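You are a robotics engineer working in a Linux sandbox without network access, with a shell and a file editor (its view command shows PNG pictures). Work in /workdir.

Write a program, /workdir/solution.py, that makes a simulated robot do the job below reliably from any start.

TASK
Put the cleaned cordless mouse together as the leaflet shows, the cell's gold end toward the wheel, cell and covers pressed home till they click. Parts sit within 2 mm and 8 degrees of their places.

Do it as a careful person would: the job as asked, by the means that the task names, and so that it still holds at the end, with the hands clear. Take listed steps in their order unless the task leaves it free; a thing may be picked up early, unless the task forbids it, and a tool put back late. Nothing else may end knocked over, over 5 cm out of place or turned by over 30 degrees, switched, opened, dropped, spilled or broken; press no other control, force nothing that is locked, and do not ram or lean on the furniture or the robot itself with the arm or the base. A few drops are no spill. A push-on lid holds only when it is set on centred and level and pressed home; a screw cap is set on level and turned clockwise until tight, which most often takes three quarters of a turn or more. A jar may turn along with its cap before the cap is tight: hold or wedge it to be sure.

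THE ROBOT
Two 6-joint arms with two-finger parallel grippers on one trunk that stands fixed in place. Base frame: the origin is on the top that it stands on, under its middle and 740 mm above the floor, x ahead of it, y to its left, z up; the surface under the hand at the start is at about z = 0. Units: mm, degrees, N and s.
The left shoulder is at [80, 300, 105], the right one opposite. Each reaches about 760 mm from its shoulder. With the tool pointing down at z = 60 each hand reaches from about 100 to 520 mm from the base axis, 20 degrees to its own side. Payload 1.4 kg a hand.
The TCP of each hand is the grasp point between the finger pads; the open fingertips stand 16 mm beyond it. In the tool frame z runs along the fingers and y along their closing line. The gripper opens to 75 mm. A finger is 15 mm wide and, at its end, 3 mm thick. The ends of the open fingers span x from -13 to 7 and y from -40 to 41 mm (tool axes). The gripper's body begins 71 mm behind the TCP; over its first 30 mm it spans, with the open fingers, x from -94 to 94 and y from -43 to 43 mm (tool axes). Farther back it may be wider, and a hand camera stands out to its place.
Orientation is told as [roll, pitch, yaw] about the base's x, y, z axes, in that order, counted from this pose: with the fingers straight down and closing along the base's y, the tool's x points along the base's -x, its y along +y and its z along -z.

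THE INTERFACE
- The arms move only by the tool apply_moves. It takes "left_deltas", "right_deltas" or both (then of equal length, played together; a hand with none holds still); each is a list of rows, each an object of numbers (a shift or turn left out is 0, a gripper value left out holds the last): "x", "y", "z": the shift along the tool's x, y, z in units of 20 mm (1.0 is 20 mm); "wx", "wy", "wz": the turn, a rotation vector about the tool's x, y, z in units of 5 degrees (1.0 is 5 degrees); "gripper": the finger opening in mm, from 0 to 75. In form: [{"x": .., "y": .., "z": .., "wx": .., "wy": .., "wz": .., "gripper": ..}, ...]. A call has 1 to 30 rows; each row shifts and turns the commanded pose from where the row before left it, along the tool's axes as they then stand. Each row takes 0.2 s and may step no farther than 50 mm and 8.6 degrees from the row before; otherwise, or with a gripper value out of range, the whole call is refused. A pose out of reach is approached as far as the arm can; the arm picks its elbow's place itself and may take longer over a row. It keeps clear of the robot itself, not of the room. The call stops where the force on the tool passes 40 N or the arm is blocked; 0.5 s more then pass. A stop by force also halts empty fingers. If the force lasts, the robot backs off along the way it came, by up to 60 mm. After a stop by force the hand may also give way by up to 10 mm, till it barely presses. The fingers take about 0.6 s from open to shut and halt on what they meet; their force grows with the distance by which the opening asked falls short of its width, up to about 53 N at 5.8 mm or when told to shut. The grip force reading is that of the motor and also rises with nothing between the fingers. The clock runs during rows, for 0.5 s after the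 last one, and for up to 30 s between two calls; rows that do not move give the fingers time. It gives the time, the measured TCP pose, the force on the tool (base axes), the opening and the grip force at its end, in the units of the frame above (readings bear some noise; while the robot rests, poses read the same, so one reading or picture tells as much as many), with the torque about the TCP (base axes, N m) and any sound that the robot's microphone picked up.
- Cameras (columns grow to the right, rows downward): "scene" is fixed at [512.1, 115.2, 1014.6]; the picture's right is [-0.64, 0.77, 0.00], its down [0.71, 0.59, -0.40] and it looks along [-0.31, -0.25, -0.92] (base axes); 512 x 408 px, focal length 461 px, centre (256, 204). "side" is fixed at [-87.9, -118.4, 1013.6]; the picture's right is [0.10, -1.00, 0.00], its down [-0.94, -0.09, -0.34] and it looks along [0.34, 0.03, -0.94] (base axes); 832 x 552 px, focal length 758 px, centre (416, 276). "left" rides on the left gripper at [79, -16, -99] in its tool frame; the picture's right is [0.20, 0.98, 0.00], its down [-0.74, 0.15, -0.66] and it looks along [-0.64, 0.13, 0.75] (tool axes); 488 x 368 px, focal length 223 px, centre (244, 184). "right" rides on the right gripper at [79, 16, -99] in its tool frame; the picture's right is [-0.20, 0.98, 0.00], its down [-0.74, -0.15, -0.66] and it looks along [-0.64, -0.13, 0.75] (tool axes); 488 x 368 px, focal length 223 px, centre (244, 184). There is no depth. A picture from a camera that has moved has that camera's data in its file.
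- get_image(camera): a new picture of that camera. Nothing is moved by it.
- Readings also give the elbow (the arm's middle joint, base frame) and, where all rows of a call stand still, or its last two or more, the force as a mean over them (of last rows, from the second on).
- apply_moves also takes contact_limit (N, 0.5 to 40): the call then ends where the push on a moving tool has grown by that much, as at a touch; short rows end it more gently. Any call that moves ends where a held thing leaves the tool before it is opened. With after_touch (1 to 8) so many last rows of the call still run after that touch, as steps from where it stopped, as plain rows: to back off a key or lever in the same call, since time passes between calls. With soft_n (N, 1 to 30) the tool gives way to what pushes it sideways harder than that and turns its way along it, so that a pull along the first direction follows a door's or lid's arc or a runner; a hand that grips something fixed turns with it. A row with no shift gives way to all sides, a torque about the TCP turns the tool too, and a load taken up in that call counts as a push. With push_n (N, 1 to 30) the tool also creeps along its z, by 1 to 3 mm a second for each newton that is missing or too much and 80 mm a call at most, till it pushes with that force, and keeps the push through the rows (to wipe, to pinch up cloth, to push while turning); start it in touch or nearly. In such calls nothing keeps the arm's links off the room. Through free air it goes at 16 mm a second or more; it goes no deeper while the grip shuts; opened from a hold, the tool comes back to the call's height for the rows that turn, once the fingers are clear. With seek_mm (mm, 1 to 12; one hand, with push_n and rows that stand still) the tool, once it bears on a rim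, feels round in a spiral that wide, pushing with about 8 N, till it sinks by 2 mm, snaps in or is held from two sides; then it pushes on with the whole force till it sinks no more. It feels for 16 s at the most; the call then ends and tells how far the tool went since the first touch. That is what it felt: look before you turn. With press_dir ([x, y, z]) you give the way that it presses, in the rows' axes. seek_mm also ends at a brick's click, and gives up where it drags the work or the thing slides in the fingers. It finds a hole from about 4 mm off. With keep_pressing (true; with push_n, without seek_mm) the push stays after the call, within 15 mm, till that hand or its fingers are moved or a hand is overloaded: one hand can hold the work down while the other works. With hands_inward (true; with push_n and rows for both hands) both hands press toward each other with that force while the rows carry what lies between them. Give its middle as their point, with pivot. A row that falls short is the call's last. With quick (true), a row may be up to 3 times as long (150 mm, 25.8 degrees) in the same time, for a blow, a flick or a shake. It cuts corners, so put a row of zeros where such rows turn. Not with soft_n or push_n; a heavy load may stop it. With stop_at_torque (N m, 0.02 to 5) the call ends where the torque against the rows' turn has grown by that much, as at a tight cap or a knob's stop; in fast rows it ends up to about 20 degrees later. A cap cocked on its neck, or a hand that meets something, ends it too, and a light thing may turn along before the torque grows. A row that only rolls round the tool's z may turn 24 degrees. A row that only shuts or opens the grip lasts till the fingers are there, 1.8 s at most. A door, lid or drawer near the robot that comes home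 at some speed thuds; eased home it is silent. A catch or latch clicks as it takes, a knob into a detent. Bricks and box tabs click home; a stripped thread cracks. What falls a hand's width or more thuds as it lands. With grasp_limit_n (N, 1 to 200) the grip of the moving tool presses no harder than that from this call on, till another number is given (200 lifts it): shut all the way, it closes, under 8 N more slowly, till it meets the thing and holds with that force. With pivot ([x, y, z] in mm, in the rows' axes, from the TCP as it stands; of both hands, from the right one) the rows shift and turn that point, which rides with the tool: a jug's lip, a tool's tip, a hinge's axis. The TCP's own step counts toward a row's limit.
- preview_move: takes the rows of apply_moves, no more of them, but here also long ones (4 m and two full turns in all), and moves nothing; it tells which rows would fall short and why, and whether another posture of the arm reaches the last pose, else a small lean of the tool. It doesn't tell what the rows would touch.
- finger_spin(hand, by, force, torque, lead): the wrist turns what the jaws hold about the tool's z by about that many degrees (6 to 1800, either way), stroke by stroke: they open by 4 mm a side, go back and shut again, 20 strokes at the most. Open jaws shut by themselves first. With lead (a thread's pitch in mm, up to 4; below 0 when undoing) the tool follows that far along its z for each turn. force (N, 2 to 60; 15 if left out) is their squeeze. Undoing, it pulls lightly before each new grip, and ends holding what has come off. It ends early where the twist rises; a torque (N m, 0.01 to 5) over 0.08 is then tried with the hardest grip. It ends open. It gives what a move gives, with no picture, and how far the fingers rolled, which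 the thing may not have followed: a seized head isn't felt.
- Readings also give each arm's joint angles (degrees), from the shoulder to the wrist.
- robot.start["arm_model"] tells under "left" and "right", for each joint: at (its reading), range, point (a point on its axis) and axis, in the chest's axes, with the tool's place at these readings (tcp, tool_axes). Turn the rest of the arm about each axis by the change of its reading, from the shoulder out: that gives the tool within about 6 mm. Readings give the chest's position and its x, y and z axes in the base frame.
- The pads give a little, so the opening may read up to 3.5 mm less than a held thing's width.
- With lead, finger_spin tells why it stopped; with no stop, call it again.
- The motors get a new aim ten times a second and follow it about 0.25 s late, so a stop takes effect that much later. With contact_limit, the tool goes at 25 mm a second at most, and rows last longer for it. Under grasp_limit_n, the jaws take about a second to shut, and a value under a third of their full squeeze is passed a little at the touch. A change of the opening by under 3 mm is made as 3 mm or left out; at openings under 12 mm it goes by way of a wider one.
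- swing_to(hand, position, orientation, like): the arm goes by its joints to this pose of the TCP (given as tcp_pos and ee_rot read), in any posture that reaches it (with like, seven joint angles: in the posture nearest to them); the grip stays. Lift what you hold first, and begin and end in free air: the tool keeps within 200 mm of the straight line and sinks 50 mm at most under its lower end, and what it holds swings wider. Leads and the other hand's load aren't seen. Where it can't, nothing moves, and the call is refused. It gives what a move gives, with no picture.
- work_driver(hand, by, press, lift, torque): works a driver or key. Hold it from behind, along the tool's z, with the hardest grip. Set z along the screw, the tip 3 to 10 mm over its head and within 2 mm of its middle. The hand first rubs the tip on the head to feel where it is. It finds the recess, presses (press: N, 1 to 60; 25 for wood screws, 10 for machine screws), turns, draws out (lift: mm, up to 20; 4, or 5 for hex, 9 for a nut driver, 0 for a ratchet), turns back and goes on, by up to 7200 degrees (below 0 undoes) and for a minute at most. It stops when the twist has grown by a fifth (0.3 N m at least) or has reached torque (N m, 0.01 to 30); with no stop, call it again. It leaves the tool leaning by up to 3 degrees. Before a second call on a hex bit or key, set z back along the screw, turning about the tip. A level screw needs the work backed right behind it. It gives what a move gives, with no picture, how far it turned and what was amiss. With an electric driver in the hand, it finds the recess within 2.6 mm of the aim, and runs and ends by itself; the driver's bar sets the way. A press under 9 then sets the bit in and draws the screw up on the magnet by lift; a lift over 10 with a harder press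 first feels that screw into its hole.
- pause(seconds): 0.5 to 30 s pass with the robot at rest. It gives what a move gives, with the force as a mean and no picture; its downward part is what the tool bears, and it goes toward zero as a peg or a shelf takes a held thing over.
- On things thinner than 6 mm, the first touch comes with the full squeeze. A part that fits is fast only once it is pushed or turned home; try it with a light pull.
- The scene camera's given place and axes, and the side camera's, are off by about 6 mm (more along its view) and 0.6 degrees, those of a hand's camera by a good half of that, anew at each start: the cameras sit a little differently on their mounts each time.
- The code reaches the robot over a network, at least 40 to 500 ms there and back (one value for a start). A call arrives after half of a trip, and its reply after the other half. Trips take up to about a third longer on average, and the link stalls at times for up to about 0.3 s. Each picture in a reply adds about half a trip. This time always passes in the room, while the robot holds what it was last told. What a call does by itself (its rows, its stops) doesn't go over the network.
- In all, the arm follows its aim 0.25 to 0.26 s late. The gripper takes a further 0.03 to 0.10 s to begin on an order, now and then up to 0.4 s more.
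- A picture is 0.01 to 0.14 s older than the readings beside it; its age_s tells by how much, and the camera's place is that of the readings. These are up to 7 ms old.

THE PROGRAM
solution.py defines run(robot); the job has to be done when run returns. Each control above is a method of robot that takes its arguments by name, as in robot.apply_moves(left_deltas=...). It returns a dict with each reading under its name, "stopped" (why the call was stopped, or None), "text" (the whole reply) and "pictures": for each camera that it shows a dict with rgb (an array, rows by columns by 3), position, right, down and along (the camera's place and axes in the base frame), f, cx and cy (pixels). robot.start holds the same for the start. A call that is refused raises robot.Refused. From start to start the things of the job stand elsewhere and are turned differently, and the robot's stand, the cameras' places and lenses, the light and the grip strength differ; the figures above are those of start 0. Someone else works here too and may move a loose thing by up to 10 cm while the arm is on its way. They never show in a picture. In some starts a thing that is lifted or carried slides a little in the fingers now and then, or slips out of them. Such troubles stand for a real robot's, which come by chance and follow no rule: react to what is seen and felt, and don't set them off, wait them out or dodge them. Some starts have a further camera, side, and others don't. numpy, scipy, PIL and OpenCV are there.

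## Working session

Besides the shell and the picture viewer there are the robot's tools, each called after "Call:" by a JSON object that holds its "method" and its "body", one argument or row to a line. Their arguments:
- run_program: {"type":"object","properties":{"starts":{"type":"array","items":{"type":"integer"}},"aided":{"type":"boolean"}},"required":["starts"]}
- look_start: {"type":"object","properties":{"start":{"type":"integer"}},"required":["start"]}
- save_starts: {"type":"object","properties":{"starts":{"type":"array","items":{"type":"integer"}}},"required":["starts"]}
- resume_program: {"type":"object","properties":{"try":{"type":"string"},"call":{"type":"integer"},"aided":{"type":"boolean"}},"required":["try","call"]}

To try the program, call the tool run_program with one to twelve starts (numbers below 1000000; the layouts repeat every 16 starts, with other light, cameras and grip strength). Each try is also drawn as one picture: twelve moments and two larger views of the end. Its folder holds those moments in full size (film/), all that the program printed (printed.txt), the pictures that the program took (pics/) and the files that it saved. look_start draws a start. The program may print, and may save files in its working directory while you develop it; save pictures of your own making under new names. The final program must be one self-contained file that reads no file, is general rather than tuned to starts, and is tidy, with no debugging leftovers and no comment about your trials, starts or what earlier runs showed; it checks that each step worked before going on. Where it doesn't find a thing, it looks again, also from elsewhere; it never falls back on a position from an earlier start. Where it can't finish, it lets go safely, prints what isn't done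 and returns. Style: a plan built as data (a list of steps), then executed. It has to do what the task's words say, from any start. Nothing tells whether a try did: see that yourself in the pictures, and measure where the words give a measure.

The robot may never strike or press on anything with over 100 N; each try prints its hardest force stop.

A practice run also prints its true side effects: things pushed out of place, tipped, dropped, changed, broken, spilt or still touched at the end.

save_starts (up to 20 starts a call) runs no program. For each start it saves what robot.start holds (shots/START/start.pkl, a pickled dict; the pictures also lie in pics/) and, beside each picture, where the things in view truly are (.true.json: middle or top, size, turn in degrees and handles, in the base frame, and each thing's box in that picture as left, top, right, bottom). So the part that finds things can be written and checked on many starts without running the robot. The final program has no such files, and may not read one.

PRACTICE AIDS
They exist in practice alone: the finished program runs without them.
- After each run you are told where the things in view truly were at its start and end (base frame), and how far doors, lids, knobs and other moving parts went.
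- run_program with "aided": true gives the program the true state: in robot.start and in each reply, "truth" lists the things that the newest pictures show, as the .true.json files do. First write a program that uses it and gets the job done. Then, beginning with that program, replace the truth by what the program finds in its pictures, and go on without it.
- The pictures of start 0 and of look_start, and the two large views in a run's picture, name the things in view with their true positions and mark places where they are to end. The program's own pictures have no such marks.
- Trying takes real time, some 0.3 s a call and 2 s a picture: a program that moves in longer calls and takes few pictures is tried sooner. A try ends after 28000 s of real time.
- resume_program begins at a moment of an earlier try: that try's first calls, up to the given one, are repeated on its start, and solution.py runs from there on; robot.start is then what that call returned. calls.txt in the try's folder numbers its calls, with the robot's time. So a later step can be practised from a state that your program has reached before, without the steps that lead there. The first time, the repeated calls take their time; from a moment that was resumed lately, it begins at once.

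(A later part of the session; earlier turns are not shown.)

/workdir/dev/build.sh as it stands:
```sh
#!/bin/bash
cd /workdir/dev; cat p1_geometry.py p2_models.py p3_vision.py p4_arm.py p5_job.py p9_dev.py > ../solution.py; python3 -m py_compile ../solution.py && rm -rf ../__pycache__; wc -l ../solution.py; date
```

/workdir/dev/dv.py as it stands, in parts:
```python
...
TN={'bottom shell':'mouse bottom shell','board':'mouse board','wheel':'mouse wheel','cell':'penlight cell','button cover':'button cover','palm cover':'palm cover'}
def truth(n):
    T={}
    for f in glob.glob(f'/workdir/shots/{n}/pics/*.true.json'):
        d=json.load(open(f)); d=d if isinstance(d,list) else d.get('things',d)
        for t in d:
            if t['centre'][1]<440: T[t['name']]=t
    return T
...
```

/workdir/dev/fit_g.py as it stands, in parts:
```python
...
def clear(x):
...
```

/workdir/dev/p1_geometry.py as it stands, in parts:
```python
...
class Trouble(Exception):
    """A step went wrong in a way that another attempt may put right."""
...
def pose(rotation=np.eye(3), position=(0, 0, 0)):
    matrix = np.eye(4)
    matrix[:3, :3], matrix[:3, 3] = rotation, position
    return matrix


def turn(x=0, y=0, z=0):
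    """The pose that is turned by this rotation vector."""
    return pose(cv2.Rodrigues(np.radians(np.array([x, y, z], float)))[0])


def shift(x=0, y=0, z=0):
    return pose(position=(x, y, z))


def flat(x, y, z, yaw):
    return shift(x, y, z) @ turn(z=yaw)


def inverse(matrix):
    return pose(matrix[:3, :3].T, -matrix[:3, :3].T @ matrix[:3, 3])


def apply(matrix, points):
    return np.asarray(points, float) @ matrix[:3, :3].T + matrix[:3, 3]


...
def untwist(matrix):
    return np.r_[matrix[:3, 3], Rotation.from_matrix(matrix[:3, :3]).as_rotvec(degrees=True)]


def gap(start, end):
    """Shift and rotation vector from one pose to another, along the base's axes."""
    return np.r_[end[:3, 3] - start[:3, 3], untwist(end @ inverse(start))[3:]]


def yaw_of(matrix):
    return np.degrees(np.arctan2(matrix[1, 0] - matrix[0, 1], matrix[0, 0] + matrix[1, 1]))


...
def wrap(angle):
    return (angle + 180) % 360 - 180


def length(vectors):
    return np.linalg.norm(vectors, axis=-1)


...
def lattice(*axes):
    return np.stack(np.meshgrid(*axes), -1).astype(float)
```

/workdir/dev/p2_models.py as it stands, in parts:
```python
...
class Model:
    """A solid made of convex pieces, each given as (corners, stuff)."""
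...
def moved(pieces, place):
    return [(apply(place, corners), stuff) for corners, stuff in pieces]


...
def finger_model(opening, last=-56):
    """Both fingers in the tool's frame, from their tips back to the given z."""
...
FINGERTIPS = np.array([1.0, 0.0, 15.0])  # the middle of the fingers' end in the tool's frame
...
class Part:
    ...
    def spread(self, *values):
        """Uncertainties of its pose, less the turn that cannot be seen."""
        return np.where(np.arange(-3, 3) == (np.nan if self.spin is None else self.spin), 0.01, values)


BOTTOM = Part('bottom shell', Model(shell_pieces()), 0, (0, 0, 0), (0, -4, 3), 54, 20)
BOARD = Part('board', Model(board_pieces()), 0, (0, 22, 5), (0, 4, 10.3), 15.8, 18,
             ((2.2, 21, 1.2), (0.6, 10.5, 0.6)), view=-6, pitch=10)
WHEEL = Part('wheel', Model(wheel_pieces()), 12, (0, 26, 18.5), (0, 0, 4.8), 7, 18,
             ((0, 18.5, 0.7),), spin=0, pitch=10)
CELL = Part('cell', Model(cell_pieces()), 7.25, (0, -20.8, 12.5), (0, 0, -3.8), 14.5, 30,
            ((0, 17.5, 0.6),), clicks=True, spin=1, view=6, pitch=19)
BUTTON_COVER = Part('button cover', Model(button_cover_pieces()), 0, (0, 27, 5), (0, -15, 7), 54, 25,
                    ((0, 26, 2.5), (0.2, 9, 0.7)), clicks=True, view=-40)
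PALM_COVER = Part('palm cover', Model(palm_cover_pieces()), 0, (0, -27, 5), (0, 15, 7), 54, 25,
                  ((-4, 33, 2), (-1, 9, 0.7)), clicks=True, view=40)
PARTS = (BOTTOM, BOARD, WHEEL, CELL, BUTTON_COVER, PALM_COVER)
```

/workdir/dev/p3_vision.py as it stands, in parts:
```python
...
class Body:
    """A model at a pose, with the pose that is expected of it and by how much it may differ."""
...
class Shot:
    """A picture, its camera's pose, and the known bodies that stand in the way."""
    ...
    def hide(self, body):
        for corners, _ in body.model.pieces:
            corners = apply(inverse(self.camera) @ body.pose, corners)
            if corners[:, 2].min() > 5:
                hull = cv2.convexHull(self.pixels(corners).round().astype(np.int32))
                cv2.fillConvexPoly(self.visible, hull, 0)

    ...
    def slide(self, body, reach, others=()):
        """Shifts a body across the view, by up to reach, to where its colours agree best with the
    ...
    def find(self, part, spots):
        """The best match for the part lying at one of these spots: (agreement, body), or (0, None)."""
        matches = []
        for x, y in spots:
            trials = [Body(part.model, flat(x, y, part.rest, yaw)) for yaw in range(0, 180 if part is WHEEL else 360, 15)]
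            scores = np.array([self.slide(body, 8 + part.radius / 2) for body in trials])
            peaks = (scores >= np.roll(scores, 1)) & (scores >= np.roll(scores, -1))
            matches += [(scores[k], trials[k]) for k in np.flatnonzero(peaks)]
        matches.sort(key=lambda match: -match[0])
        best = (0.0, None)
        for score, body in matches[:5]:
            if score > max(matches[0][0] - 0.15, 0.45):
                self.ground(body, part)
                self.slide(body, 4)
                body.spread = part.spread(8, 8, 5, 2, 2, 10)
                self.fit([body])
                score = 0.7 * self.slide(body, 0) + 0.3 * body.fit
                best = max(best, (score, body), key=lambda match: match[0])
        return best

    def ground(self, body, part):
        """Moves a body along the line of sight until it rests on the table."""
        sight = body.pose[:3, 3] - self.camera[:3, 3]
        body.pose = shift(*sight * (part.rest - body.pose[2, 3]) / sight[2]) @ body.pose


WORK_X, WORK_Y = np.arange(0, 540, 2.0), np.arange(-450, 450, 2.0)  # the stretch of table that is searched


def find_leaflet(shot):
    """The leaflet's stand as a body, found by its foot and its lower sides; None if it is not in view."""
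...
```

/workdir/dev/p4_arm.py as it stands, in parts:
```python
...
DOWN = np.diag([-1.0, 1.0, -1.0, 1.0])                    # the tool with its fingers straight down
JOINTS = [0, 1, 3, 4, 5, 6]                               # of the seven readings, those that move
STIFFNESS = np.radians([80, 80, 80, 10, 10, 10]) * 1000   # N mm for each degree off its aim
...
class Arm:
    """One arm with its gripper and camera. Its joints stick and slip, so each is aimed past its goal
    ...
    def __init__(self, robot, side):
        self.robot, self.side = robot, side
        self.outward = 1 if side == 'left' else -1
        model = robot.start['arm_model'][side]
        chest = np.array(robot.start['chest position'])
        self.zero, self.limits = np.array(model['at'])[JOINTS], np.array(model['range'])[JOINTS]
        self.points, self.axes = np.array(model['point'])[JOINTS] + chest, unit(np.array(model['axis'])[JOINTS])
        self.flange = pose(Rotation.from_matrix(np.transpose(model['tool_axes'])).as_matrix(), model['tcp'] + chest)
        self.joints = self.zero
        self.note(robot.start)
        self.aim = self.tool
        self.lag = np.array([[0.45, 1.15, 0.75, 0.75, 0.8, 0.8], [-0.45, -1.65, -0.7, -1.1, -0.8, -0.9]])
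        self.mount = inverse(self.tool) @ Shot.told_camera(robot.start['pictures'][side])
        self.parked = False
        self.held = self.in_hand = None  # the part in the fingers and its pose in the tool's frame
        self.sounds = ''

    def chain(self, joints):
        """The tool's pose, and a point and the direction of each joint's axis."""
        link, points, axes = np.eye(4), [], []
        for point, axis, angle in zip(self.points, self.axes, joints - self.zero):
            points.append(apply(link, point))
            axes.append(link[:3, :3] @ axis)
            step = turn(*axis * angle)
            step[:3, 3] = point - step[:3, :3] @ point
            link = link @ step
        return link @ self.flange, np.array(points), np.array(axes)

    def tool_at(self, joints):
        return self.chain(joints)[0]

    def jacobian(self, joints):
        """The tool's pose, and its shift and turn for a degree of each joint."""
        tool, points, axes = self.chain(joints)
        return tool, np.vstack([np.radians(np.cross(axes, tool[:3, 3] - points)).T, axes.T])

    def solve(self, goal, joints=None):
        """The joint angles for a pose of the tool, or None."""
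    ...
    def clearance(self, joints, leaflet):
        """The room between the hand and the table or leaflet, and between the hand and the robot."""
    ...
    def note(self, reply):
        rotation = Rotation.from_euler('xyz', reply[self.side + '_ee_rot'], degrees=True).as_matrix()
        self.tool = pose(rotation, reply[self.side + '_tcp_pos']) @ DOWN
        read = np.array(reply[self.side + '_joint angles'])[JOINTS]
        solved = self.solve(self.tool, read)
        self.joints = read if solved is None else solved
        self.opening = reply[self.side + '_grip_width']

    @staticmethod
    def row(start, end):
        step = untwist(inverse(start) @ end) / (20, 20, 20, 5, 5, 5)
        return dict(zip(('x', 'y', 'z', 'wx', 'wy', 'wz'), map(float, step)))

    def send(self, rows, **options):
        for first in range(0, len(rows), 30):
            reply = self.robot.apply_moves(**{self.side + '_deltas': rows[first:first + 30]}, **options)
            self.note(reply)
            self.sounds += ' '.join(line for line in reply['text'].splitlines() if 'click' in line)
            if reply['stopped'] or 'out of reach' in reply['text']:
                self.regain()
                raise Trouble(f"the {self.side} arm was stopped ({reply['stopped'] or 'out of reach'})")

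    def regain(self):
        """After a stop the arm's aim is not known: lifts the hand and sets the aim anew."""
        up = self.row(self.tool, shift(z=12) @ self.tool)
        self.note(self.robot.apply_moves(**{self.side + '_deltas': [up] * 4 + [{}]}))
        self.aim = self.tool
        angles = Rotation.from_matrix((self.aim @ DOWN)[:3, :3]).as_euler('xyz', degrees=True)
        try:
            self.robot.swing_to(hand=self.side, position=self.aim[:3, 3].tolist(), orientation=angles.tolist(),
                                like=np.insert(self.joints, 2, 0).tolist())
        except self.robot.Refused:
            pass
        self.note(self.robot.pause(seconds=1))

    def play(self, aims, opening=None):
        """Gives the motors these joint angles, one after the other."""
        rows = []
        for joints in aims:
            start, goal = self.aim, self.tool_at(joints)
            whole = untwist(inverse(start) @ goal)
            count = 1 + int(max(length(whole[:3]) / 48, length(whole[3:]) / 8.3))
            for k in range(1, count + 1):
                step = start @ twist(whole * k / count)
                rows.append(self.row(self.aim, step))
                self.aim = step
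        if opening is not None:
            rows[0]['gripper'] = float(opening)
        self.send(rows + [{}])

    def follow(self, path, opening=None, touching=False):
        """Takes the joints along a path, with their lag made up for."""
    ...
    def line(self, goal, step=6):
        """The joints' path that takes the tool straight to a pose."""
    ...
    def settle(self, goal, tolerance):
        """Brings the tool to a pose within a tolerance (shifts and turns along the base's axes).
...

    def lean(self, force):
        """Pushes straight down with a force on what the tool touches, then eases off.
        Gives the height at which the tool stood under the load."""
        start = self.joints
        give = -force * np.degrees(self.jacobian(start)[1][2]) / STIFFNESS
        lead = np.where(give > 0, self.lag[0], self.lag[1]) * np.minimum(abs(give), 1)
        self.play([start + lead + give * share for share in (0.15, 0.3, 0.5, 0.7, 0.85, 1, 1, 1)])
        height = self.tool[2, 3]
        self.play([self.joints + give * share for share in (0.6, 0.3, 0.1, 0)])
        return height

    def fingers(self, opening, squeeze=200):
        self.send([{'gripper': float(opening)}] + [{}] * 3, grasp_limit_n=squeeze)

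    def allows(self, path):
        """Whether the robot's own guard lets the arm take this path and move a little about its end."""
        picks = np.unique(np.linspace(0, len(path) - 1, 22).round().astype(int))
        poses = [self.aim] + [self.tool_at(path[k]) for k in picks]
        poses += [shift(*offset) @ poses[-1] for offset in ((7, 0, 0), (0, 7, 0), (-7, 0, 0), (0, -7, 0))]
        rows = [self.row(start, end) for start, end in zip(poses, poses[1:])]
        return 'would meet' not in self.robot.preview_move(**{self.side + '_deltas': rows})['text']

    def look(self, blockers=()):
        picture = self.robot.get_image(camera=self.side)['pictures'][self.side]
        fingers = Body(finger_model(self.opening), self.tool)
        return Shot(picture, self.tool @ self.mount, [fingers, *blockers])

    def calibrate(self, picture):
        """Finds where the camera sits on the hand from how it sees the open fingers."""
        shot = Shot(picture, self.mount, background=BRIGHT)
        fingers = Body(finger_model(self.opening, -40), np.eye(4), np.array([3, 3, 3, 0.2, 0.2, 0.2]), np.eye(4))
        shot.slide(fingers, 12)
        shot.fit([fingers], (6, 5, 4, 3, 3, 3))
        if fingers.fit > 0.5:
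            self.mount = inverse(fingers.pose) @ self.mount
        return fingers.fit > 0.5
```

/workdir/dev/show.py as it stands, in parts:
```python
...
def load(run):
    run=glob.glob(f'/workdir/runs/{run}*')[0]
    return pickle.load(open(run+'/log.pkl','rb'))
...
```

```bash
cd /workdir/dev; python3 - <<'E'
s=open('p4_arm.py').read()
s=s.replace('''        self.joints = self.zero
        self.note(robot.start)
        self.aim = self.tool
''','''        self.skew = np.zeros(3)          # how the hand is turned from its reading, along the arm's heading
        self.clicks = 0
        self.note(robot.start)
        self.aim = self.reading
''')
s=s.replace("        self.sounds = ''\n","")
s=s.replace('''        """The tool's pose, and a point and the direction of each joint's axis."""''','''        """The tool's pose as the robot reads it, and a point and the direction of each joint's axis."""''')
s=s.replace('''    def tool_at(self, joints):
        return self.chain(joints)[0]
''','''    def skewed(self, reading, joints):
        """Where the tool truly is at a reading, as far as that is known."""
        return pose((turn(*apply(turn(z=joints[0]), self.skew)) @ reading)[:3, :3], reading[:3, 3])

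    def tool_at(self, joints):
        return self.skewed(self.chain(joints)[0], joints)

    def learn(self, rotation, bodies):
        """Takes in that the hand, and so all that it has just seen, is further turned by this much."""
        before = self.tool
        self.skew = np.clip(self.skew + apply(turn(z=-self.joints[0]), rotation), -11, 11)
        self.tool = self.skewed(self.reading, self.joints)
        for body in bodies:
            body.pose = self.tool @ inverse(before) @ body.pose
''')
s=s.replace('''        return tool, np.vstack([np.radians(np.cross(axes, tool[:3, 3] - points)).T, axes.T])''','''        return self.skewed(tool, joints), np.vstack([np.radians(np.cross(axes, tool[:3, 3] - points)).T, axes.T])''')
s=s.replace('''        self.tool = pose(rotation, reply[self.side + '_tcp_pos']) @ DOWN
        read = np.array(reply[self.side + '_joint angles'])[JOINTS]
''','''        self.reading = pose(rotation, reply[self.side + '_tcp_pos']) @ DOWN
        read = np.array(reply[self.side + '_joint angles'])[JOINTS]
        self.tool = self.skewed(self.reading, read)
''')
s=s.replace('''        self.opening = reply[self.side + '_grip_width']
''','''        self.opening = reply[self.side + '_grip_width']
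        self.clicks += any(sound in str(reply.get('heard')) for sound in ('snap', 'click'))
''')
s=s.replace('''            self.sounds += ' '.join(line for line in reply['text'].splitlines() if 'click' in line)
''','')
s=s.replace('''        up = self.row(self.tool, shift(z=12) @ self.tool)''','''        up = self.row(self.reading, shift(z=12) @ self.reading)''')
s=s.replace('''        self.aim = self.tool
        angles''','''        self.aim = self.reading
        angles''')
s=s.replace("start, goal = self.aim, self.tool_at(joints)","start, goal = self.aim, self.chain(joints)[0]")
s=s.replace("poses = [self.aim] + [self.tool_at(path[k]) for k in picks]","poses = [self.aim] + [self.chain(path[k])[0] for k in picks]")
a=s.index("    def lean("); b=s.index("    def fingers(")
s=s[:a]+'''    def lean(self, force):
        """Pushes straight down with a force on what the tool touches, then eases off."""
        start = self.joints
        give = -force * np.degrees(self.jacobian(start)[1][2]) / STIFFNESS
        lead = np.where(give > 0, self.lag[0], self.lag[1]) * np.minimum(abs(give), 1)
        self.play([start + lead + give * share for share in (0.15, 0.3, 0.5, 0.7, 0.85, 1, 1, 1)])
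        self.play([self.joints + give * share for share in (0.6, 0.3, 0.1, 0)])

    def rise(self, height):
        self.follow(self.line(shift(z=height) @ self.tool))

'''+s[b:]
open('p4_arm.py','w').write(s)
E
cat > p5_job.py <<'E'
# ---------------------------------------------------------------- the job

HOVER = 45          # height over a grip or a seat at which the hand arrives
CRUISE = 88         # height of the tool on its way across the table
REGRIP = 60         # the effort that it is worth to save setting a thing down and taking it anew
PITCHES = (0, 10, -10, 19, -19, 27, -27, 34, -34)
NUDGES = (0, 1.5, -1.5, 0)      # offsets along the mouse with which a part is offered, one after the other


def hold(point, side, pitch):
    """The tool's pose in a part's frame, with the fingertips at a point, the camera toward the
    part's nose (side 1) or tail (-1), and the hand tipped about the fingers' closing line."""
    slope = np.sin(np.radians(pitch))
    return (shift(*point) @ flat(0, 12 * slope * side, 5.5 * abs(slope), -90 * side)
            @ DOWN @ turn(y=pitch) @ shift(*-FINGERTIPS))


def levelled(place):
    return flat(*place[:3, 3], yaw_of(place))


def nearby(place, other):
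    off = gap(levelled(place), levelled(other))
    return length(off[:2]) < 28 and abs(off[5]) < 18


class Bench:
    """The two arms, and what is known about the things on the table."""

    def __init__(self, robot):
        self.robot = robot
        self.arms = [Arm(robot, side) for side in ('left', 'right')]
        self.ways = list(itertools.product(self.arms, (1, -1), PITCHES))
        self.barred = set()                    # (part, way) for which the robot refused to come to the seat
        self.places = {}                       # where the loose parts and the mouse were last seen
        self.fitted = {BOTTOM: np.eye(4)}      # the parts in the mouse, with their poses in the shell
        self.mouse = BOTTOM
        self.leaflet = find_leaflet(Shot(robot.start['pictures']['scene']))
        self.taken = np.zeros((0, 2))          # points of the table on which something lies

    # ---- getting about

    def effort(self, arm, tool):
        """How awkward it is for an arm to come down to a pose of the tool; infinite if it cannot."""
        low = arm.solve(tool)
        high = arm.solve(shift(z=HOVER) @ tool, low) if arm.margin(low) > 3 else None
        margin = min(arm.margin(low), arm.margin(high))
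        if margin < 3:
            return np.inf
        room, own = np.minimum(arm.clearance(low, self.leaflet), arm.clearance(high, self.leaflet))
        if room < 8 or own < -15:
            return np.inf
        return 2 * max(0, 13 - margin) + max(0, 30 - room) / 2 + max(0, 25 - own) + max(0, low[1] - 30) / 5

    def routes(self, arm, goal):
        """Joint paths to a pose that keep clear of the room, the directest first."""
        def raised(joints):
            tool = arm.tool_at(joints)
            for lift in np.arange(max(CRUISE - tool[2, 3], 0), 0, -10):
                higher = arm.solve(shift(z=lift) @ tool, joints)
                if arm.margin(higher) > 1:
                    return higher
            return joints

        def leg(start, end):
            tools = [arm.tool_at(start + (end - start) * share) for share in np.linspace(0, 1, 5)]
            steps = sum(max(length(gap(a, b)[:3]) / 28, length(gap(a, b)[3:]) / 5) for a, b in zip(tools, tools[1:]))
            shares = np.linspace(0, np.pi, int(steps) + 4)[1:]
            return [start + (end - start) * (1 - np.cos(share)) / 2 for share in shares] if steps > 0.05 else []

        end = arm.solve(goal)
        if arm.margin(end) < 0:
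            return
        first, last = raised(arm.joints), raised(end)
        folded = [arm.solve(flat(*arm.points[0, :2], 0, 0) @ flat(radius, 0, 110, 0) @ DOWN) for radius in (250, 330)]
        detours = [[]] + [[np.r_[heading, middle[1:5], roll] for heading, roll in stops] for middle in folded
                          for stops in ([(last[0], last[5])], [(first[0], first[5]), (last[0], last[5])],
                                        [(first[0], first[5]), (0, first[5]), (0, last[5]), (last[0], last[5])])]
        least = min(12, *(arm.clearance(joints, self.leaflet)[0] - 1 for joints in (arm.joints, end)))
        for detour in detours:
            stops = [arm.joints, first, *detour, last, end]
            path = sum((leg(a, b) for a, b in zip(stops, stops[1:])), []) + [end]
            if all(arm.clearance(joints, self.leaflet)[0] > least for joints in path):
                yield path

    def travel(self, arm, goal, height=HOVER, opening=None):
        """Takes one hand to some height over a pose, with the other arm out of its way.
        Gives False if there is no way there, or none from there down to the pose."""
        for other in self.arms:
            if other is not arm:
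                self.park(other)
        for path in self.routes(arm, shift(z=height) @ goal):
            low = arm.solve(goal, path[-1])
            if arm.margin(low) > 0 and arm.allows(path + [low]):
                arm.follow(path, opening)
                return True
        return False

    def park(self, arm):
        if arm.parked:
            return
        for path in self.routes(arm, flat(*arm.points[0, :2], 0, 85 * arm.outward) @ shift(230, 0, 120) @ DOWN):
            if arm.allows(path):
                arm.follow(path)
                arm.parked = True
                return
        raise Trouble(f'the {arm.side} arm finds no way to its rest')

    # ---- looking

    def loose(self):
        return [part for part in PARTS if part not in self.fitted]

    def survey(self):
        """Finds the free table, and the things whose place is not known, in a picture of the whole scene."""
        for arm in self.arms:
            self.park(arm)
        shot = Shot(self.robot.get_image(camera='scene')['pictures']['scene'])
        self.leaflet = find_leaflet(shot) or self.leaflet
        grid = lattice(WORK_X[::2], WORK_Y[::2], [6])[:, :, 0]
        self.taken = grid[shot.read(1 - shot.occupied, grid) < 0.4][:, :2]
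        if self.leaflet:
            shot.hide(self.leaflet)
        for part in [self.mouse] + self.loose():
            if part not in self.places:
                score, body = shot.find(part, shot.spots(part, 6))
                note('survey', part.name, score, body and body.pose, shot=shot, bodies=[body])
                if score > 0.6:
                    self.places[part] = flat(*body.pose[:2, 3], part.rest, yaw_of(body.pose))

    def locate(self, part):
        if part not in self.places:
            self.survey()
        if part not in self.places:
            raise Trouble(f'the {part.name} was not found')
        return self.places[part]

    def level(self, arm, part, *bodies):
        """The first body lies flat on the table, so any tilt that it shows is the hand's own."""
        if part.spin is None and bodies[0].fit > 0.5:
            arm.learn(np.degrees(np.cross(bodies[0].pose[:3, 2], (0, 0, 1))), bodies)

    def spot(self, arm, part):
        """Looks for a part with a hand's camera, first where it is thought to be. Gives its body."""
        expected = self.places.pop(part)
        for lift in (0, 60):
            if lift:
                arm.rise(lift)
            shot = arm.look()
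            score, body = shot.best(part, [expected @ turn(z=yaw) for yaw in (-15, -7, 0, 7, 15)], 30)
            if score < 0.7:
                score, body = max((score, body), shot.find(part, shot.spots(part, 4)), key=lambda match: match[0])
            note('spot', part.name, score, body and body.fit, body and body.pose, shot=shot, bodies=[body])
            if score > 0.58 and body.fit > 0.4:
                self.level(arm, part, body)
                if part.spin is None and nearby(expected, body.pose):
                    arm.learn((0, 0, 0.6 * wrap(yaw_of(expected) - yaw_of(body.pose))), [body])
                self.places[part] = flat(*body.pose[:2, 3], part.rest, yaw_of(body.pose))
                return body
        raise Trouble(f'the {part.name} is not where it was seen')

    def track(self, arm, part, body):
        """The body of a part on the table once more, after a short move of the hand."""
        shot = arm.look()
        body = Body(part.model, levelled(body.pose), part.spread(3, 3, 4, 1.5, 1.5, 3))
        body.expected = body.pose
        score = shot.slide(body, 8)
        shot.fit([body])
        note('track', part.name, score, body.fit, untwist(inverse(body.expected) @ body.pose), shot=shot, bodies=[body])
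        if body.fit < 0.25 or score < 0.45:
            self.places.pop(part)
            raise Trouble(f'the {part.name} was lost from view')
        self.level(arm, part, body)
        return body

    def feel(self, arm):
        """Measures how the part lies in the fingers; it may have slid or swung about their closing line."""
        part, shot = arm.held, arm.look(False)
        if arm.opening < part.width - 4.5:
            arm.held = None
            raise Trouble(f'the {part.name} slipped out')
        score, best = 0, None
        for swings in ([0], [-12, 12, -25, 25, -40, 40, -55, 55, -70, 70, -85, 85] * (part is not WHEEL)):
            for swing in swings if score < 0.68 else []:
                place = arm.tool @ shift(z=12) @ turn(y=swing) @ shift(z=-12) @ arm.in_hand
                body = Body(part.model, place, part.spread(1, 3, 3, 6, 2, 3), place)
                shot.slide(body, 8)
                shot.fit([body])
                score, best = max((score, best), (shot.rate(body), body), key=lambda match: match[0])
        note('feel', score, best.fit, untwist(inverse(arm.tool @ arm.in_hand) @ best.pose), shot=shot, bodies=[best])
        if score < 0.45:
            raise Trouble(f'the {part.name} lies badly in the fingers')
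        arm.in_hand = inverse(arm.tool) @ best.pose
        off = untwist(inverse(arm.in_hand) @ inverse(arm.grip))
        if length(off[:3]) > 7 or abs(off[3]) > 14:
            raise Trouble(f'the {part.name} has slid in the fingers')

    def watch(self, arm, mouse, touching=False):
        """Measures the mouse and the part in the fingers in one picture. Gives the mouse's body."""
        part, shot = arm.held, arm.look(False)
        held = Body(part.model, arm.tool @ arm.in_hand, part.spread(0.5, 1, 1, 2 + 3 * touching, 1, 1.5))
        mouse = Body(mouse.model, levelled(mouse.pose), np.array([2, 2, 2, 1, 1, 1.5]))
        held.expected, mouse.expected = held.pose, mouse.pose
        a = shot.slide(held, 3, [mouse])
        b = shot.slide(mouse, 8, [held])
        shot.fit([mouse, held])
        note('watch', (b, a), (mouse.fit, held.fit), untwist(inverse(mouse.expected) @ mouse.pose), untwist(inverse(held.expected) @ held.pose), shot=shot, bodies=[mouse, held])
        if mouse.fit < 0.3:
            self.places.pop(self.mouse)
            raise Trouble('the mouse was lost from view')
        if not touching:
            self.level(arm, self.mouse, mouse, held)
        arm.in_hand = inverse(arm.tool) @ held.pose
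        self.places[self.mouse] = flat(*mouse.pose[:2, 3], 0, yaw_of(mouse.pose))
        if held.fit < 0.45 and part is not WHEEL or arm.opening < part.width - 4.5:
            self.feel(arm)
        return mouse

    # ---- choosing grips

    def efforts(self, part, places, ways=None):
        """For each way to hold a part, the effort of holding it at the easiest of these places."""
        ways = self.ways if ways is None else ways
        return {way: min(self.effort(way[0], place @ hold(part.grip, *way[1:])) for place in places) for way in ways}

    def picking(self, part):
        return {way: effort + abs(way[2]) / 3 for way, effort in self.efforts(part, [self.locate(part)]).items()}

    def placing(self, part, mouse):
        """For each way to hold a part, the effort of fitting it so into a mouse that lies there."""
        ways = [way for way in self.ways if abs(way[2] - part.pitch / 2) < 16 and (part, way) not in self.barred]
        return {way: effort + abs(way[2] - part.pitch) * 1.3 + max(0, -part.view * way[1])
                for way, effort in self.efforts(part, [mouse @ seat for seat in self.seats(part)], ways).items()}

    @staticmethod
    def seats(part):
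        return [shift(*part.seat)] + [flat(*part.seat, 180)] * (part is WHEEL)

    def free_places(self, part, yaws):
        """Poses on the free table between the arms, with a cost for the lack of room round each."""
        rim = part.model.points[ConvexHull(part.model.points[:, :2]).vertices]
        rim = np.vstack([rim, rim / 2, (0, 0, 0)])
        tree = cKDTree(np.vstack([self.others(part), (0, 0)]))
        for x, y, yaw in itertools.product(range(170, 360, 20), range(-160, 161, 20), yaws):
            place = flat(x, y, part.rest, yaw)
            room = tree.query(apply(place, rim)[:, :2])[0].min()
            if room > 18:
                yield 2 * max(0, 42 - room) + length(place[:2, 3] - (210, 0)) / 10, place

    def others(self, part):
        """The points of the table that are taken by other things than this part."""
        if part not in self.places:
            return self.taken
        return self.taken[length(self.taken - self.places[part][:2, 3]) > 1.4 * part.radius + 18]

    # ---- taking up and setting down

    def take(self, part, costs):
        """Takes a part up from the table in the cheapest way that the robot allows.
        Gives that way, or None if the part turns out to lie elsewhere."""
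        place = self.locate(part)
        for way in sorted((way for way in costs if costs[way] < np.inf), key=costs.get)[:8]:
            arm, grip = way[0], hold(part.grip, *way[1:])
            if self.travel(arm, place @ grip, HOVER + 10, min(75, part.width + 22)):
                break
        else:
            raise Trouble(f'no hand reaches the {part.name}')
        note('take', part.name, arm.side, *way[1:], costs[way])
        others = self.others(part)
        body = self.spot(arm, part)
        if not nearby(place, body.pose):
            self.taken = others
            return None
        for height, tolerance in ((part.top - part.grip[2] + 8, (2.5, 2.5, 4, 3, 3, 3)), (0, (1.3, 1.3, 1.1, 2.5, 2.5, 2.5))):
            for attempt in range(4):
                goal = shift(z=height) @ levelled(body.pose) @ grip
                note('near', gap(arm.tool, goal))
                if attempt and (abs(gap(arm.tool, goal)) < 1.3 * np.array(tolerance)).all():
                    break
                arm.settle(goal, tolerance)
                body = self.track(arm, part, body)
        offset = (inverse(levelled(body.pose)) @ arm.tool @ inverse(grip))[:3, 3]
        arm.fingers(0, part.squeeze)
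        note('gripped', arm.opening, arm.skew)
        self.places.pop(part)
        arm.held, arm.grip, arm.in_hand = part, grip, inverse(grip) @ shift(0, -offset[1], -offset[2])
        if not part.width - 4.5 < arm.opening < part.width + 2.5:
            self.let_go(arm)
            raise Trouble(f'the grip on the {part.name} failed')
        self.taken = others
        arm.rise(HOVER - 15)
        self.feel(arm)
        return way

    def let_go(self, arm):
        part, arm.held = arm.held, None
        arm.fingers(min(75, part.width + 13))
        arm.rise(HOVER - 5)

    def set_down(self, arm, places):
        """Puts what the hand holds on the table, at the first of these poses that it can reach."""
        part = arm.held
        swing = untwist(arm.grip @ arm.in_hand)[3]
        lie = turn(x=swing - np.clip(swing, -20, 20))
        lie = shift(z=-apply(lie, part.model.points)[:, 2].min() - part.rest) @ lie
        goals = ((place, place @ lie @ inverse(arm.in_hand)) for place in places)
        for place, goal in itertools.islice((pair for pair in goals if self.effort(arm, pair[1]) < 40), 8):
            if self.travel(arm, goal, 25):
                arm.follow(arm.line(shift(z=-6) @ goal, 3), touching=True)
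                arm.play([arm.joints])
                self.places[part] = place
                self.taken = np.vstack([self.taken, apply(place, part.model.points)[:, :2]])
                self.let_go(arm)
                return
        raise Trouble(f'there is no place for the {part.name}')

    def move(self, part, places):
        """Lays a part at one of these poses, the first that some grip allows."""
        for _ in range(3):
            picking = {way: effort for way, effort in self.picking(part).items() if effort < np.inf}
            ways = sorted(picking, key=picking.get)[:10]
            costs = {}
            for rank, place in enumerate(places):
                for way, effort in self.efforts(part, [place], ways).items():
                    costs[way] = min(costs.get(way, np.inf), picking[way] + effort + rank)
                if min(costs.values(), default=0) < rank + 15:
                    break
            way = self.take(part, costs)
            if way:
                return self.set_down(way[0], places)
        raise Trouble(f'the {part.name} does not lie still')

    def bring(self, part):
        """Takes a part with a grip in which it can be fitted, laying it otherwise first if need be."""
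        for _ in range(4):
            picking, placing = self.picking(part), self.placing(part, self.locate(self.mouse))
            costs = {way: picking[way] + placing[way] + 2 * way[0].parked for way in placing}
            best = min(placing, key=placing.get)
            note('bring', part.name, min(costs.values()), placing[best])
            if placing[best] == np.inf:
                self.set_out(self.mouse)
            elif min(costs.values()) > placing[best] + REGRIP:
                spots = sorted(self.free_places(part, range(0, 360, 30)), key=lambda spot: spot[0])[:240]
                self.move(part, [place for _, place in spots if self.efforts(part, [place], [best])[best] < 8])
            else:
                way = self.take(part, costs)
                if way:
                    return way
        raise Trouble(f'there is no grip in which the {part.name} can be fitted')

    # ---- putting a part in

    def carry(self, way):
        """Takes the held part over its seat. Gives the mouse's body and the seat."""
        arm, part = way[0], way[0].held
        for _ in range(3):
            place = self.places[self.mouse]
            seat = min(self.seats(part), key=lambda seat: self.effort(arm, place @ seat @ inverse(arm.in_hand)))
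            goal = place @ seat @ inverse(arm.in_hand)
            if self.effort(arm, goal) == np.inf or not self.travel(arm, goal):
                self.barred.add((part, way))
                raise Trouble(f'the {part.name} needs another grip')
            self.feel(arm)
            mouse = self.spot(arm, self.mouse)
            if nearby(place, mouse.pose):
                return mouse, seat
            self.barred.clear()
        raise Trouble('the mouse does not lie still')

    def error(self, arm, mouse, seat):
        return untwist(inverse(mouse.pose) @ arm.tool @ arm.in_hand @ inverse(seat) @ shift(*seat[:3, 3])) - np.r_[seat[:3, 3], 0, 0, 0]

    def insert(self, arm, mouse, seat, nudge):
        """Lowers the held part into its seat, station by station. Gives the mouse's body and whether
        the part went home."""
        part, clicks = arm.held, arm.clicks
        for number, (offset, height, tolerance) in enumerate(part.way_in):
            if number:
                arm.rise(height - self.error(arm, mouse, seat)[2])
                mouse = self.watch(arm, mouse)
            for attempt in range(6):
                goal = levelled(mouse.pose) @ shift(0, offset + nudge, height) @ seat
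                if part is WHEEL:
                    goal = goal @ turn(x=untwist(inverse(goal) @ arm.tool @ arm.in_hand @ arm.grip @ arm.in_hand)[3] * 0)
                off = gap(arm.tool @ arm.in_hand, goal)
                note('station', height, off)
                if (attempt or number) and length(off[:2]) < tolerance * (1 + attempt / 8) and abs(off[2]) < 2.5 and length(off[3:]) < 2.5:
                    break
                arm.settle(goal @ inverse(arm.in_hand), (0.55 * tolerance, 0.55 * tolerance, 1.5, 1.2, 1.2, 0.9))
                mouse = self.watch(arm, mouse)
        arm.follow(arm.line(shift(*off[:2], off[2] - height - 4) @ arm.tool, 2), touching=True)
        for force in (0, 9, 17, 27) if part.clicks else (0,):
            if force:
                arm.lean(force)
            else:
                arm.play([arm.joints])
            if arm.clicks > clicks:
                note('clicked', force)
                return mouse, True
            mouse = self.watch(arm, mouse, touching=True)
            off = self.error(arm, mouse, seat)
            note('down', force, off)
            if off[2] > (7 if part.clicks else 3.5) or length(off[:2]) > 3.5 or length(off[3:]) > 8:
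                return mouse, False
        return mouse, not part.clicks

    def check(self, arm, part, mouse, seat):
        """Makes sure that a part that has been let go sits in its seat; from then on it counts to the mouse."""
        shot = arm.look()
        mouse = Body(mouse.model, levelled(mouse.pose), np.array([3, 3, 3, 1.5, 1.5, 2]))
        shot.slide(mouse, 8, [Body(part.model, mouse.pose @ seat)])
        body = Body(part.model, mouse.pose @ seat, part.spread(1.5, 1.5, 1.5, 4, 4, 4))
        shot.fit([mouse, body])
        off = untwist(inverse(mouse.pose @ seat) @ body.pose)
        note('check', off, mouse.fit, body.fit, shot.slide(body, 0, [mouse]), shot=shot, bodies=[mouse, body])
        self.fitted[part] = seat
        self.places.pop(self.mouse)
        pieces = sum((moved(each.model.pieces, place) for each, place in self.fitted.items()), [])
        self.mouse = replace(BOTTOM, name='mouse', model=Model(pieces))
        self.places[self.mouse] = flat(*mouse.pose[:2, 3], 0, yaw_of(mouse.pose))

    # ---- the steps

    def set_out(self, mouse):
        """Lays the shell where the hands can work on it, unless it lies well enough."""
        def awkwardness(place):
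            return sum(min(40, max(self.effort(arm, place @ hold((0, y, 16), side, 0)) for y in (-22, 30)))
                       for arm in self.arms for side in (1, -1))

        def toil(place):
            return sum(min(effort + min(picking[way], REGRIP) for way, effort in self.placing(part, place).items())
                       for part, picking in pickings.items())

        present = self.locate(mouse)
        self.barred.clear()
        pickings = {part: self.picking(part) for part in self.loose() if part in self.places}
        spots = sorted(self.free_places(mouse, range(45, 136, 15)), key=lambda spot: spot[0])[:60]
        spots = sorted(((cost + awkwardness(place), place) for cost, place in spots), key=lambda spot: spot[0])
        spots = [(cost, place @ turn(z=yaw)) for cost, place in spots for yaw in (0, 180)]
        best = sorted(((cost / 2 + toil(place), place) for cost, place in spots[:6]), key=lambda spot: spot[0])
        note('set out', toil(present), best)
        if not best or toil(present) < best[0][0] + REGRIP / 2:
            return
        self.move(mouse, [place for _, place in best + spots[6:]])

    def fit(self, part):
        """Puts a part into its seat in the mouse, and presses it home if it is one that clicks."""
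        way = self.bring(part)
        arm = way[0]
        mouse, seat = self.carry(way)
        for nudge in NUDGES:
            mouse, home = self.insert(arm, mouse, seat, nudge)
            if home:
                self.let_go(arm)
                return self.check(arm, part, mouse, seat)
            arm.rise(max(8, part.way_in[0][1] + 4 - self.error(arm, mouse, seat)[2]))
            self.feel(arm)
            mouse = self.watch(arm, mouse)
        raise Trouble(f'the {part.name} does not go home')

    def free_hands(self):
        """Puts down whatever a hand holds, on the free table near it."""
        for arm in self.arms:
            if arm.held and arm.opening < arm.held.width - 4.5:
                arm.held = None
            if arm.held:
                here = levelled(arm.tool @ arm.in_hand)
                arm.rise(max(0, 70 - arm.tool[2, 3]))
                spots = sorted(self.free_places(arm.held, yaw_of(here) + np.array([0, 40, -40, 80, -80])),
                               key=lambda spot: spot[0] + length(gap(here, spot[1])) / 10)
                self.set_down(arm, [place for _, place in spots])


PLAN = [(Bench.set_out, BOTTOM), (Bench.fit, BOARD), (Bench.fit, WHEEL), (Bench.fit, CELL),
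        (Bench.fit, BUTTON_COVER), (Bench.fit, PALM_COVER)]


def run(robot):
    bench = Bench(robot)
    for arm in bench.arms:
        arm.calibrate(robot.start['pictures'][arm.side])
    for step, part in PLAN:
        for attempt in range(3):
            try:
                bench.free_hands()
                step(bench, part)
                break
            except Trouble as trouble:
                note('TROUBLE', trouble)
        else:
            print('not done', part.name)
            break
    bench.free_hands()
    for arm in bench.arms:
        bench.park(arm)


E
python3 - <<'E'
s=open('/workdir/dev/p5_job.py').read()
a=s.index("                if part is WHEEL:\n                    goal = goal @ turn"); b=s.index("                off = gap(arm.tool @ arm.in_hand, goal)")
s=s[:a]+s[b:]
open('/workdir/dev/p5_job.py','w').write(s)
s=open('/workdir/dev/p4_arm.py').read()
s=s.replace("        self.held = self.in_hand = None  # the part in the fingers and its pose in the tool's frame\n","        self.held = self.in_hand = None  # the part in the fingers and its pose in the tool's frame\n        self.grip = None                 # the tool's pose in that part's frame, as it was meant to be\n")
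a=s.index("    def look("); b=s.index("    def calibrate(")
s=s[:a]+'''    def look(self, past_held=True):
        """A picture of the hand's camera, in which the fingers, and unless told otherwise the
        part that they hold, count as standing in the way."""
        picture = self.robot.get_image(camera=self.side)['pictures'][self.side]
        blockers = [Body(finger_model(self.opening), self.tool)]
        if self.held and past_held:
            blockers.append(Body(self.held.model, self.tool @ self.in_hand))
        return Shot(picture, self.tool @ self.mount, blockers)

'''+s[b:]
open('/workdir/dev/p4_arm.py','w').write(s)
s=open('/workdir/dev/p3_vision.py').read()
s=s.replace('''                self.fit([body])
                score = 0.7 * self.slide(body, 0) + 0.3 * body.fit
                best = max(best, (score, body), key=lambda match: match[0])
        return best
''','''                self.fit([body])
                best = max(best, (self.rate(body), body), key=lambda match: match[0])
        return best

    def best(self, part, places, reach):
        """The best match for the part lying within reach of one of these poses: (agreement, body)."""
        body = max((Body(part.model, place) for place in places), key=lambda body: self.slide(body, reach))
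        body.spread = part.spread(8, 8, 8, 3, 3, 10)
        self.fit([body], (6, 4, 3, 2, 1.5, 1.5))
        return self.rate(body), body

    def rate(self, body):
        """How well the picture bears out a fitted body's colours and edges, from 0 to 1."""
        return 0.7 * self.slide(body, 0) + 0.3 * body.fit
''')
open('/workdir/dev/p3_vision.py','w').write(s)
E
./build.sh
cat > t_plan.py <<'E'
import sys
from dv import *
exec(open('p4_arm.py').read()); 
def note(*a,**k): print(*[('<%.0f %.0f %.0f>'%(x[0,3],x[1,3],yaw_of(x)) if isinstance(x,np.ndarray) else [(round(c),round(p[0,3]),round(p[1,3]),round(yaw_of(p))) for c,p in x[:3]] if isinstance(x,list) else np.round(x) if isinstance(x,float) else x) for x in a],end=' ')
exec(open('p5_job.py').read())
for n in eval(sys.argv[1]):
    s=pickle.load(open(f'../shots/{n}/start.pkl','rb')); T=truth(n); R=type('R',(),dict(start=s)); t0=time.time()
    B=Bench(R); pts=[]
    for t in T.values():
        if t['name']!='leaflet': pts.append(apply(flat(*t['centre'],t['yaw']),lattice(np.linspace(-.5,.5,9)*t['size'][0],np.linspace(-.5,.5,15)*t['size'][1],[0]).reshape(-1,3))[:,:2])
    B.taken=np.vstack(pts)
    for p in PARTS: t=T[TN[p.name]]; B.places[p]=flat(*t['centre'][:2],p.rest,t['yaw'])
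    def move(part,places):
        picking={w:e for w,e in B.picking(part).items() if e<np.inf}; ways=sorted(picking,key=picking.get)[:10]
        for rank,pl in enumerate(places):
            c=min([picking[w]+e for w,e in B.efforts(part,[pl],ways).items()]+[np.inf])
            if c<np.inf: print('MOVE',part.name[:3],rank,round(c),end='; '); B.taken=np.vstack([B.others(part),apply(pl,part.model.points)[:,:2]]); B.places[part]=pl; return
        print('NOMOVE',part.name,len(places),len(ways),end='; ')
    B.move=move
    def take(part,costs): w=min(costs,key=costs.get); print(w[0].side[0],*w[1:],end='; '); B.taken=B.others(part); return w
    B.take=take
    print(n,end=' '); B.set_out(BOTTOM); print('%.0fs'%(time.time()-t0),end='\n     ')
    note_=note; note=lambda *a:print(a[1][:3],'%.0f/%.0f'%a[2:],end=' ')
    for p in PARTS[1:]:
        try: B.bring(p)
        except Trouble as e: print('TROUBLE',e)
    note=note_; print('%.0fs'%(time.time()-t0))
E
export OMP_NUM_THREADS=1 OPENBLAS_NUM_THREADS=1; python3 t_plan.py 0,1,2,3,4,37,6,7 > ../w/o1.txt 2>&1 & python3 t_plan.py 8,9,10,11,12,13,14,15 > ../w/o2.txt 2>&1; wait; cat ../w/o1.txt ../w/o2.txt
```

```text
1343 ../solution.py
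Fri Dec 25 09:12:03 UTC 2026
0 set out 315.0 [(142, 170, 40, -120), (147, 170, 40, 60), (158, 170, 20, 90)] MOVE bot 0 0; 4s
     boa 53/0 r -1 19; whe 3/0 r -1 10; cel 15/6 r 1 10; but 40/0 r 1 0; pal 0/0 r 1 0; 5s
1 set out 347.0 [(49, 170, 40, -90), (50, 190, 40, 90), (50, 190, 40, -90)] MOVE bot 0 2; 4s
     boa 3/0 l -1 10; whe 13/0 r 1 0; cel 17/6 l -1 19; but 1/0 r -1 0; pal 0/0 r 1 0; 4s
2 set out 267.0 [(140, 170, -80, 90), (144, 170, -80, -90), (144, 170, -100, 90)] MOVE bot 0 5; 4s
     boa 5/2 r -1 10; whe 3/0 l 1 10; cel 67/0 MOVE cel 0 33; cel 7/0 r 1 19; but 0/0 r -1 0; pal inf/0 MOVE pal 0 60; pal 0/0 r 1 0; 6s
3 set out 185.0 [(50, 270, 0, -120), (51, 270, 0, 60), (54, 270, 20, 45)] MOVE bot 0 0; 3s
     boa 3/0 r -1 10; whe 3/0 r 1 10; cel 19/0 r 1 19; but 0/0 r -1 0; pal 0/0 r 1 0; 4s
4 set out 183.0 [(162, 190, -20, -90), (162, 190, -20, 90), (162, 190, -40, -90)] 3s
     boa inf/6 NOMOVE board 36 0; boa inf/6 NOMOVE board 36 0; boa inf/6 NOMOVE board 36 0; boa inf/6 NOMOVE board 36 0; TROUBLE there is no grip in which the board can be fitted
whe 5/1 r 1 10; cel 32/16 l -1 0; but 19/7 l -1 -10; pal inf/0 MOVE pal 1 1; pal 0/0 r 1 0; 8s
37 set out 269.0 [(87, 270, -60, 105), (104, 270, -60, -75), (107, 270, -80, 105)] MOVE bot 0 0; 3s
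     boa 4/0 l -1 10; whe 7/0 r -1 10; cel 38/7 l 1 0; but 4/0 l -1 0; pal 5/0 l 1 0; 4s
6 set out 147.0 [(81, 190, 0, -90), (82, 190, 20, 90), (85, 190, 20, -90)] MOVE bot 0 11; 3s
     boa 12/0 l 1 10; whe 4/1 r -1 10; cel 14/6 l -1 19; but 0/0 l -1 0; pal 40/0 r -1 0; 4s
7 set out 162.0 [(73, 170, -120, 90), (92, 190, -120, 105), (110, 250, -100, 120)] MOVE bot 0 0; 4s
     boa 4/0 l -1 10; whe 3/0 r 1 10; cel 14/0 r -1 19; but 6/1 l -1 0; pal 9/0 r 1 0; 4s
8 set out 187.0 [(150, 190, 0, 90), (151, 190, -20, -90), (151, 190, 20, 90)] MOVE bot 0 0; 3s
     boa inf/0 MOVE boa 0 11; boa 7/0 l -1 10; whe 5/0 r 1 10; cel 15/6 l 1 10; but inf/0 MOVE but 1 47; but 0/0 r -1 0; pal 0/0 r 1 0; 6s
9 set out 78.0 [(71, 190, 20, 90), (73, 190, 0, 90), (74, 190, 20, -90)] 3s
     boa 11/0 l -1 10; whe 8/0 l 1 10; cel 15/6 l -1 19; but 18/0 l -1 0; pal 25/0 l 1 0; 4s
10 set out 111.0 [(91, 170, 60, -90), (91, 170, 60, 90), (91, 190, 20, 90)] 3s
     boa 14/6 l -1 0; whe 15/0 l 1 0; cel inf/12 MOVE cel 5 83; cel 19/12 r 1 10; but 10/0 l -1 0; pal 0/0 r 1 0; 5s
11 set out 150.0 [(162, 190, -40, -90), (164, 190, -60, -90), (166, 190, -40, 90)] 3s
     boa inf/0 MOVE boa 0 71; boa 4/0 r -1 10; whe 15/0 r -1 10; cel 15/6 l 1 10; but 0/0 r -1 0; pal 92/0 MOVE pal 0 44; pal 8/0 l 1 0; 6s
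12 set out 109.0 [(102, 190, -20, 90), (102, 190, 20, 90), (104, 190, 0, 90)] 3s
     boa 10/0 l -1 10; whe 13/0 l 1 0; cel inf/6 NOMOVE cell 74 0; cel inf/6 NOMOVE cell 74 0; cel inf/6 NOMOVE cell 74 0; cel inf/6 NOMOVE cell 74 0; TROUBLE there is no grip in which the cell can be fitted
but 0/0 l -1 0; pal 21/0 r 1 0; 7s
13 set out 210.0 [(113, 190, 0, 90), (114, 190, -20, 90), (114, 190, 20, 90)] MOVE bot 0 1; 3s
     boa 3/0 r -1 10; whe 3/0 l 1 10; cel 24/6 l -1 19; but inf/0 MOVE but 0 11; but 4/0 l -1 0; pal 12/0 r 1 0; 5s
14 set out 234.0 [(62, 190, 20, 90), (62, 190, 20, -90), (67, 170, 40, -120)] MOVE bot 0 5; 3s
     boa 16/0 l -1 10; whe 3/0 l -1 10; cel 13/4 r -1 19; but 0/0 r -1 0; pal 0/0 r 1 0; 4s
15 set out 262.0 [(104, 170, -140, 45), (104, 170, -140, 60), (122, 170, -140, -120)] MOVE bot 0 24; 4s
     boa 18/0 r 1 10; whe 31/0 l -1 -10; cel 7/0 r 1 19; but 0/0 r -1 0; pal 0/0 r 1 0; 4s
```

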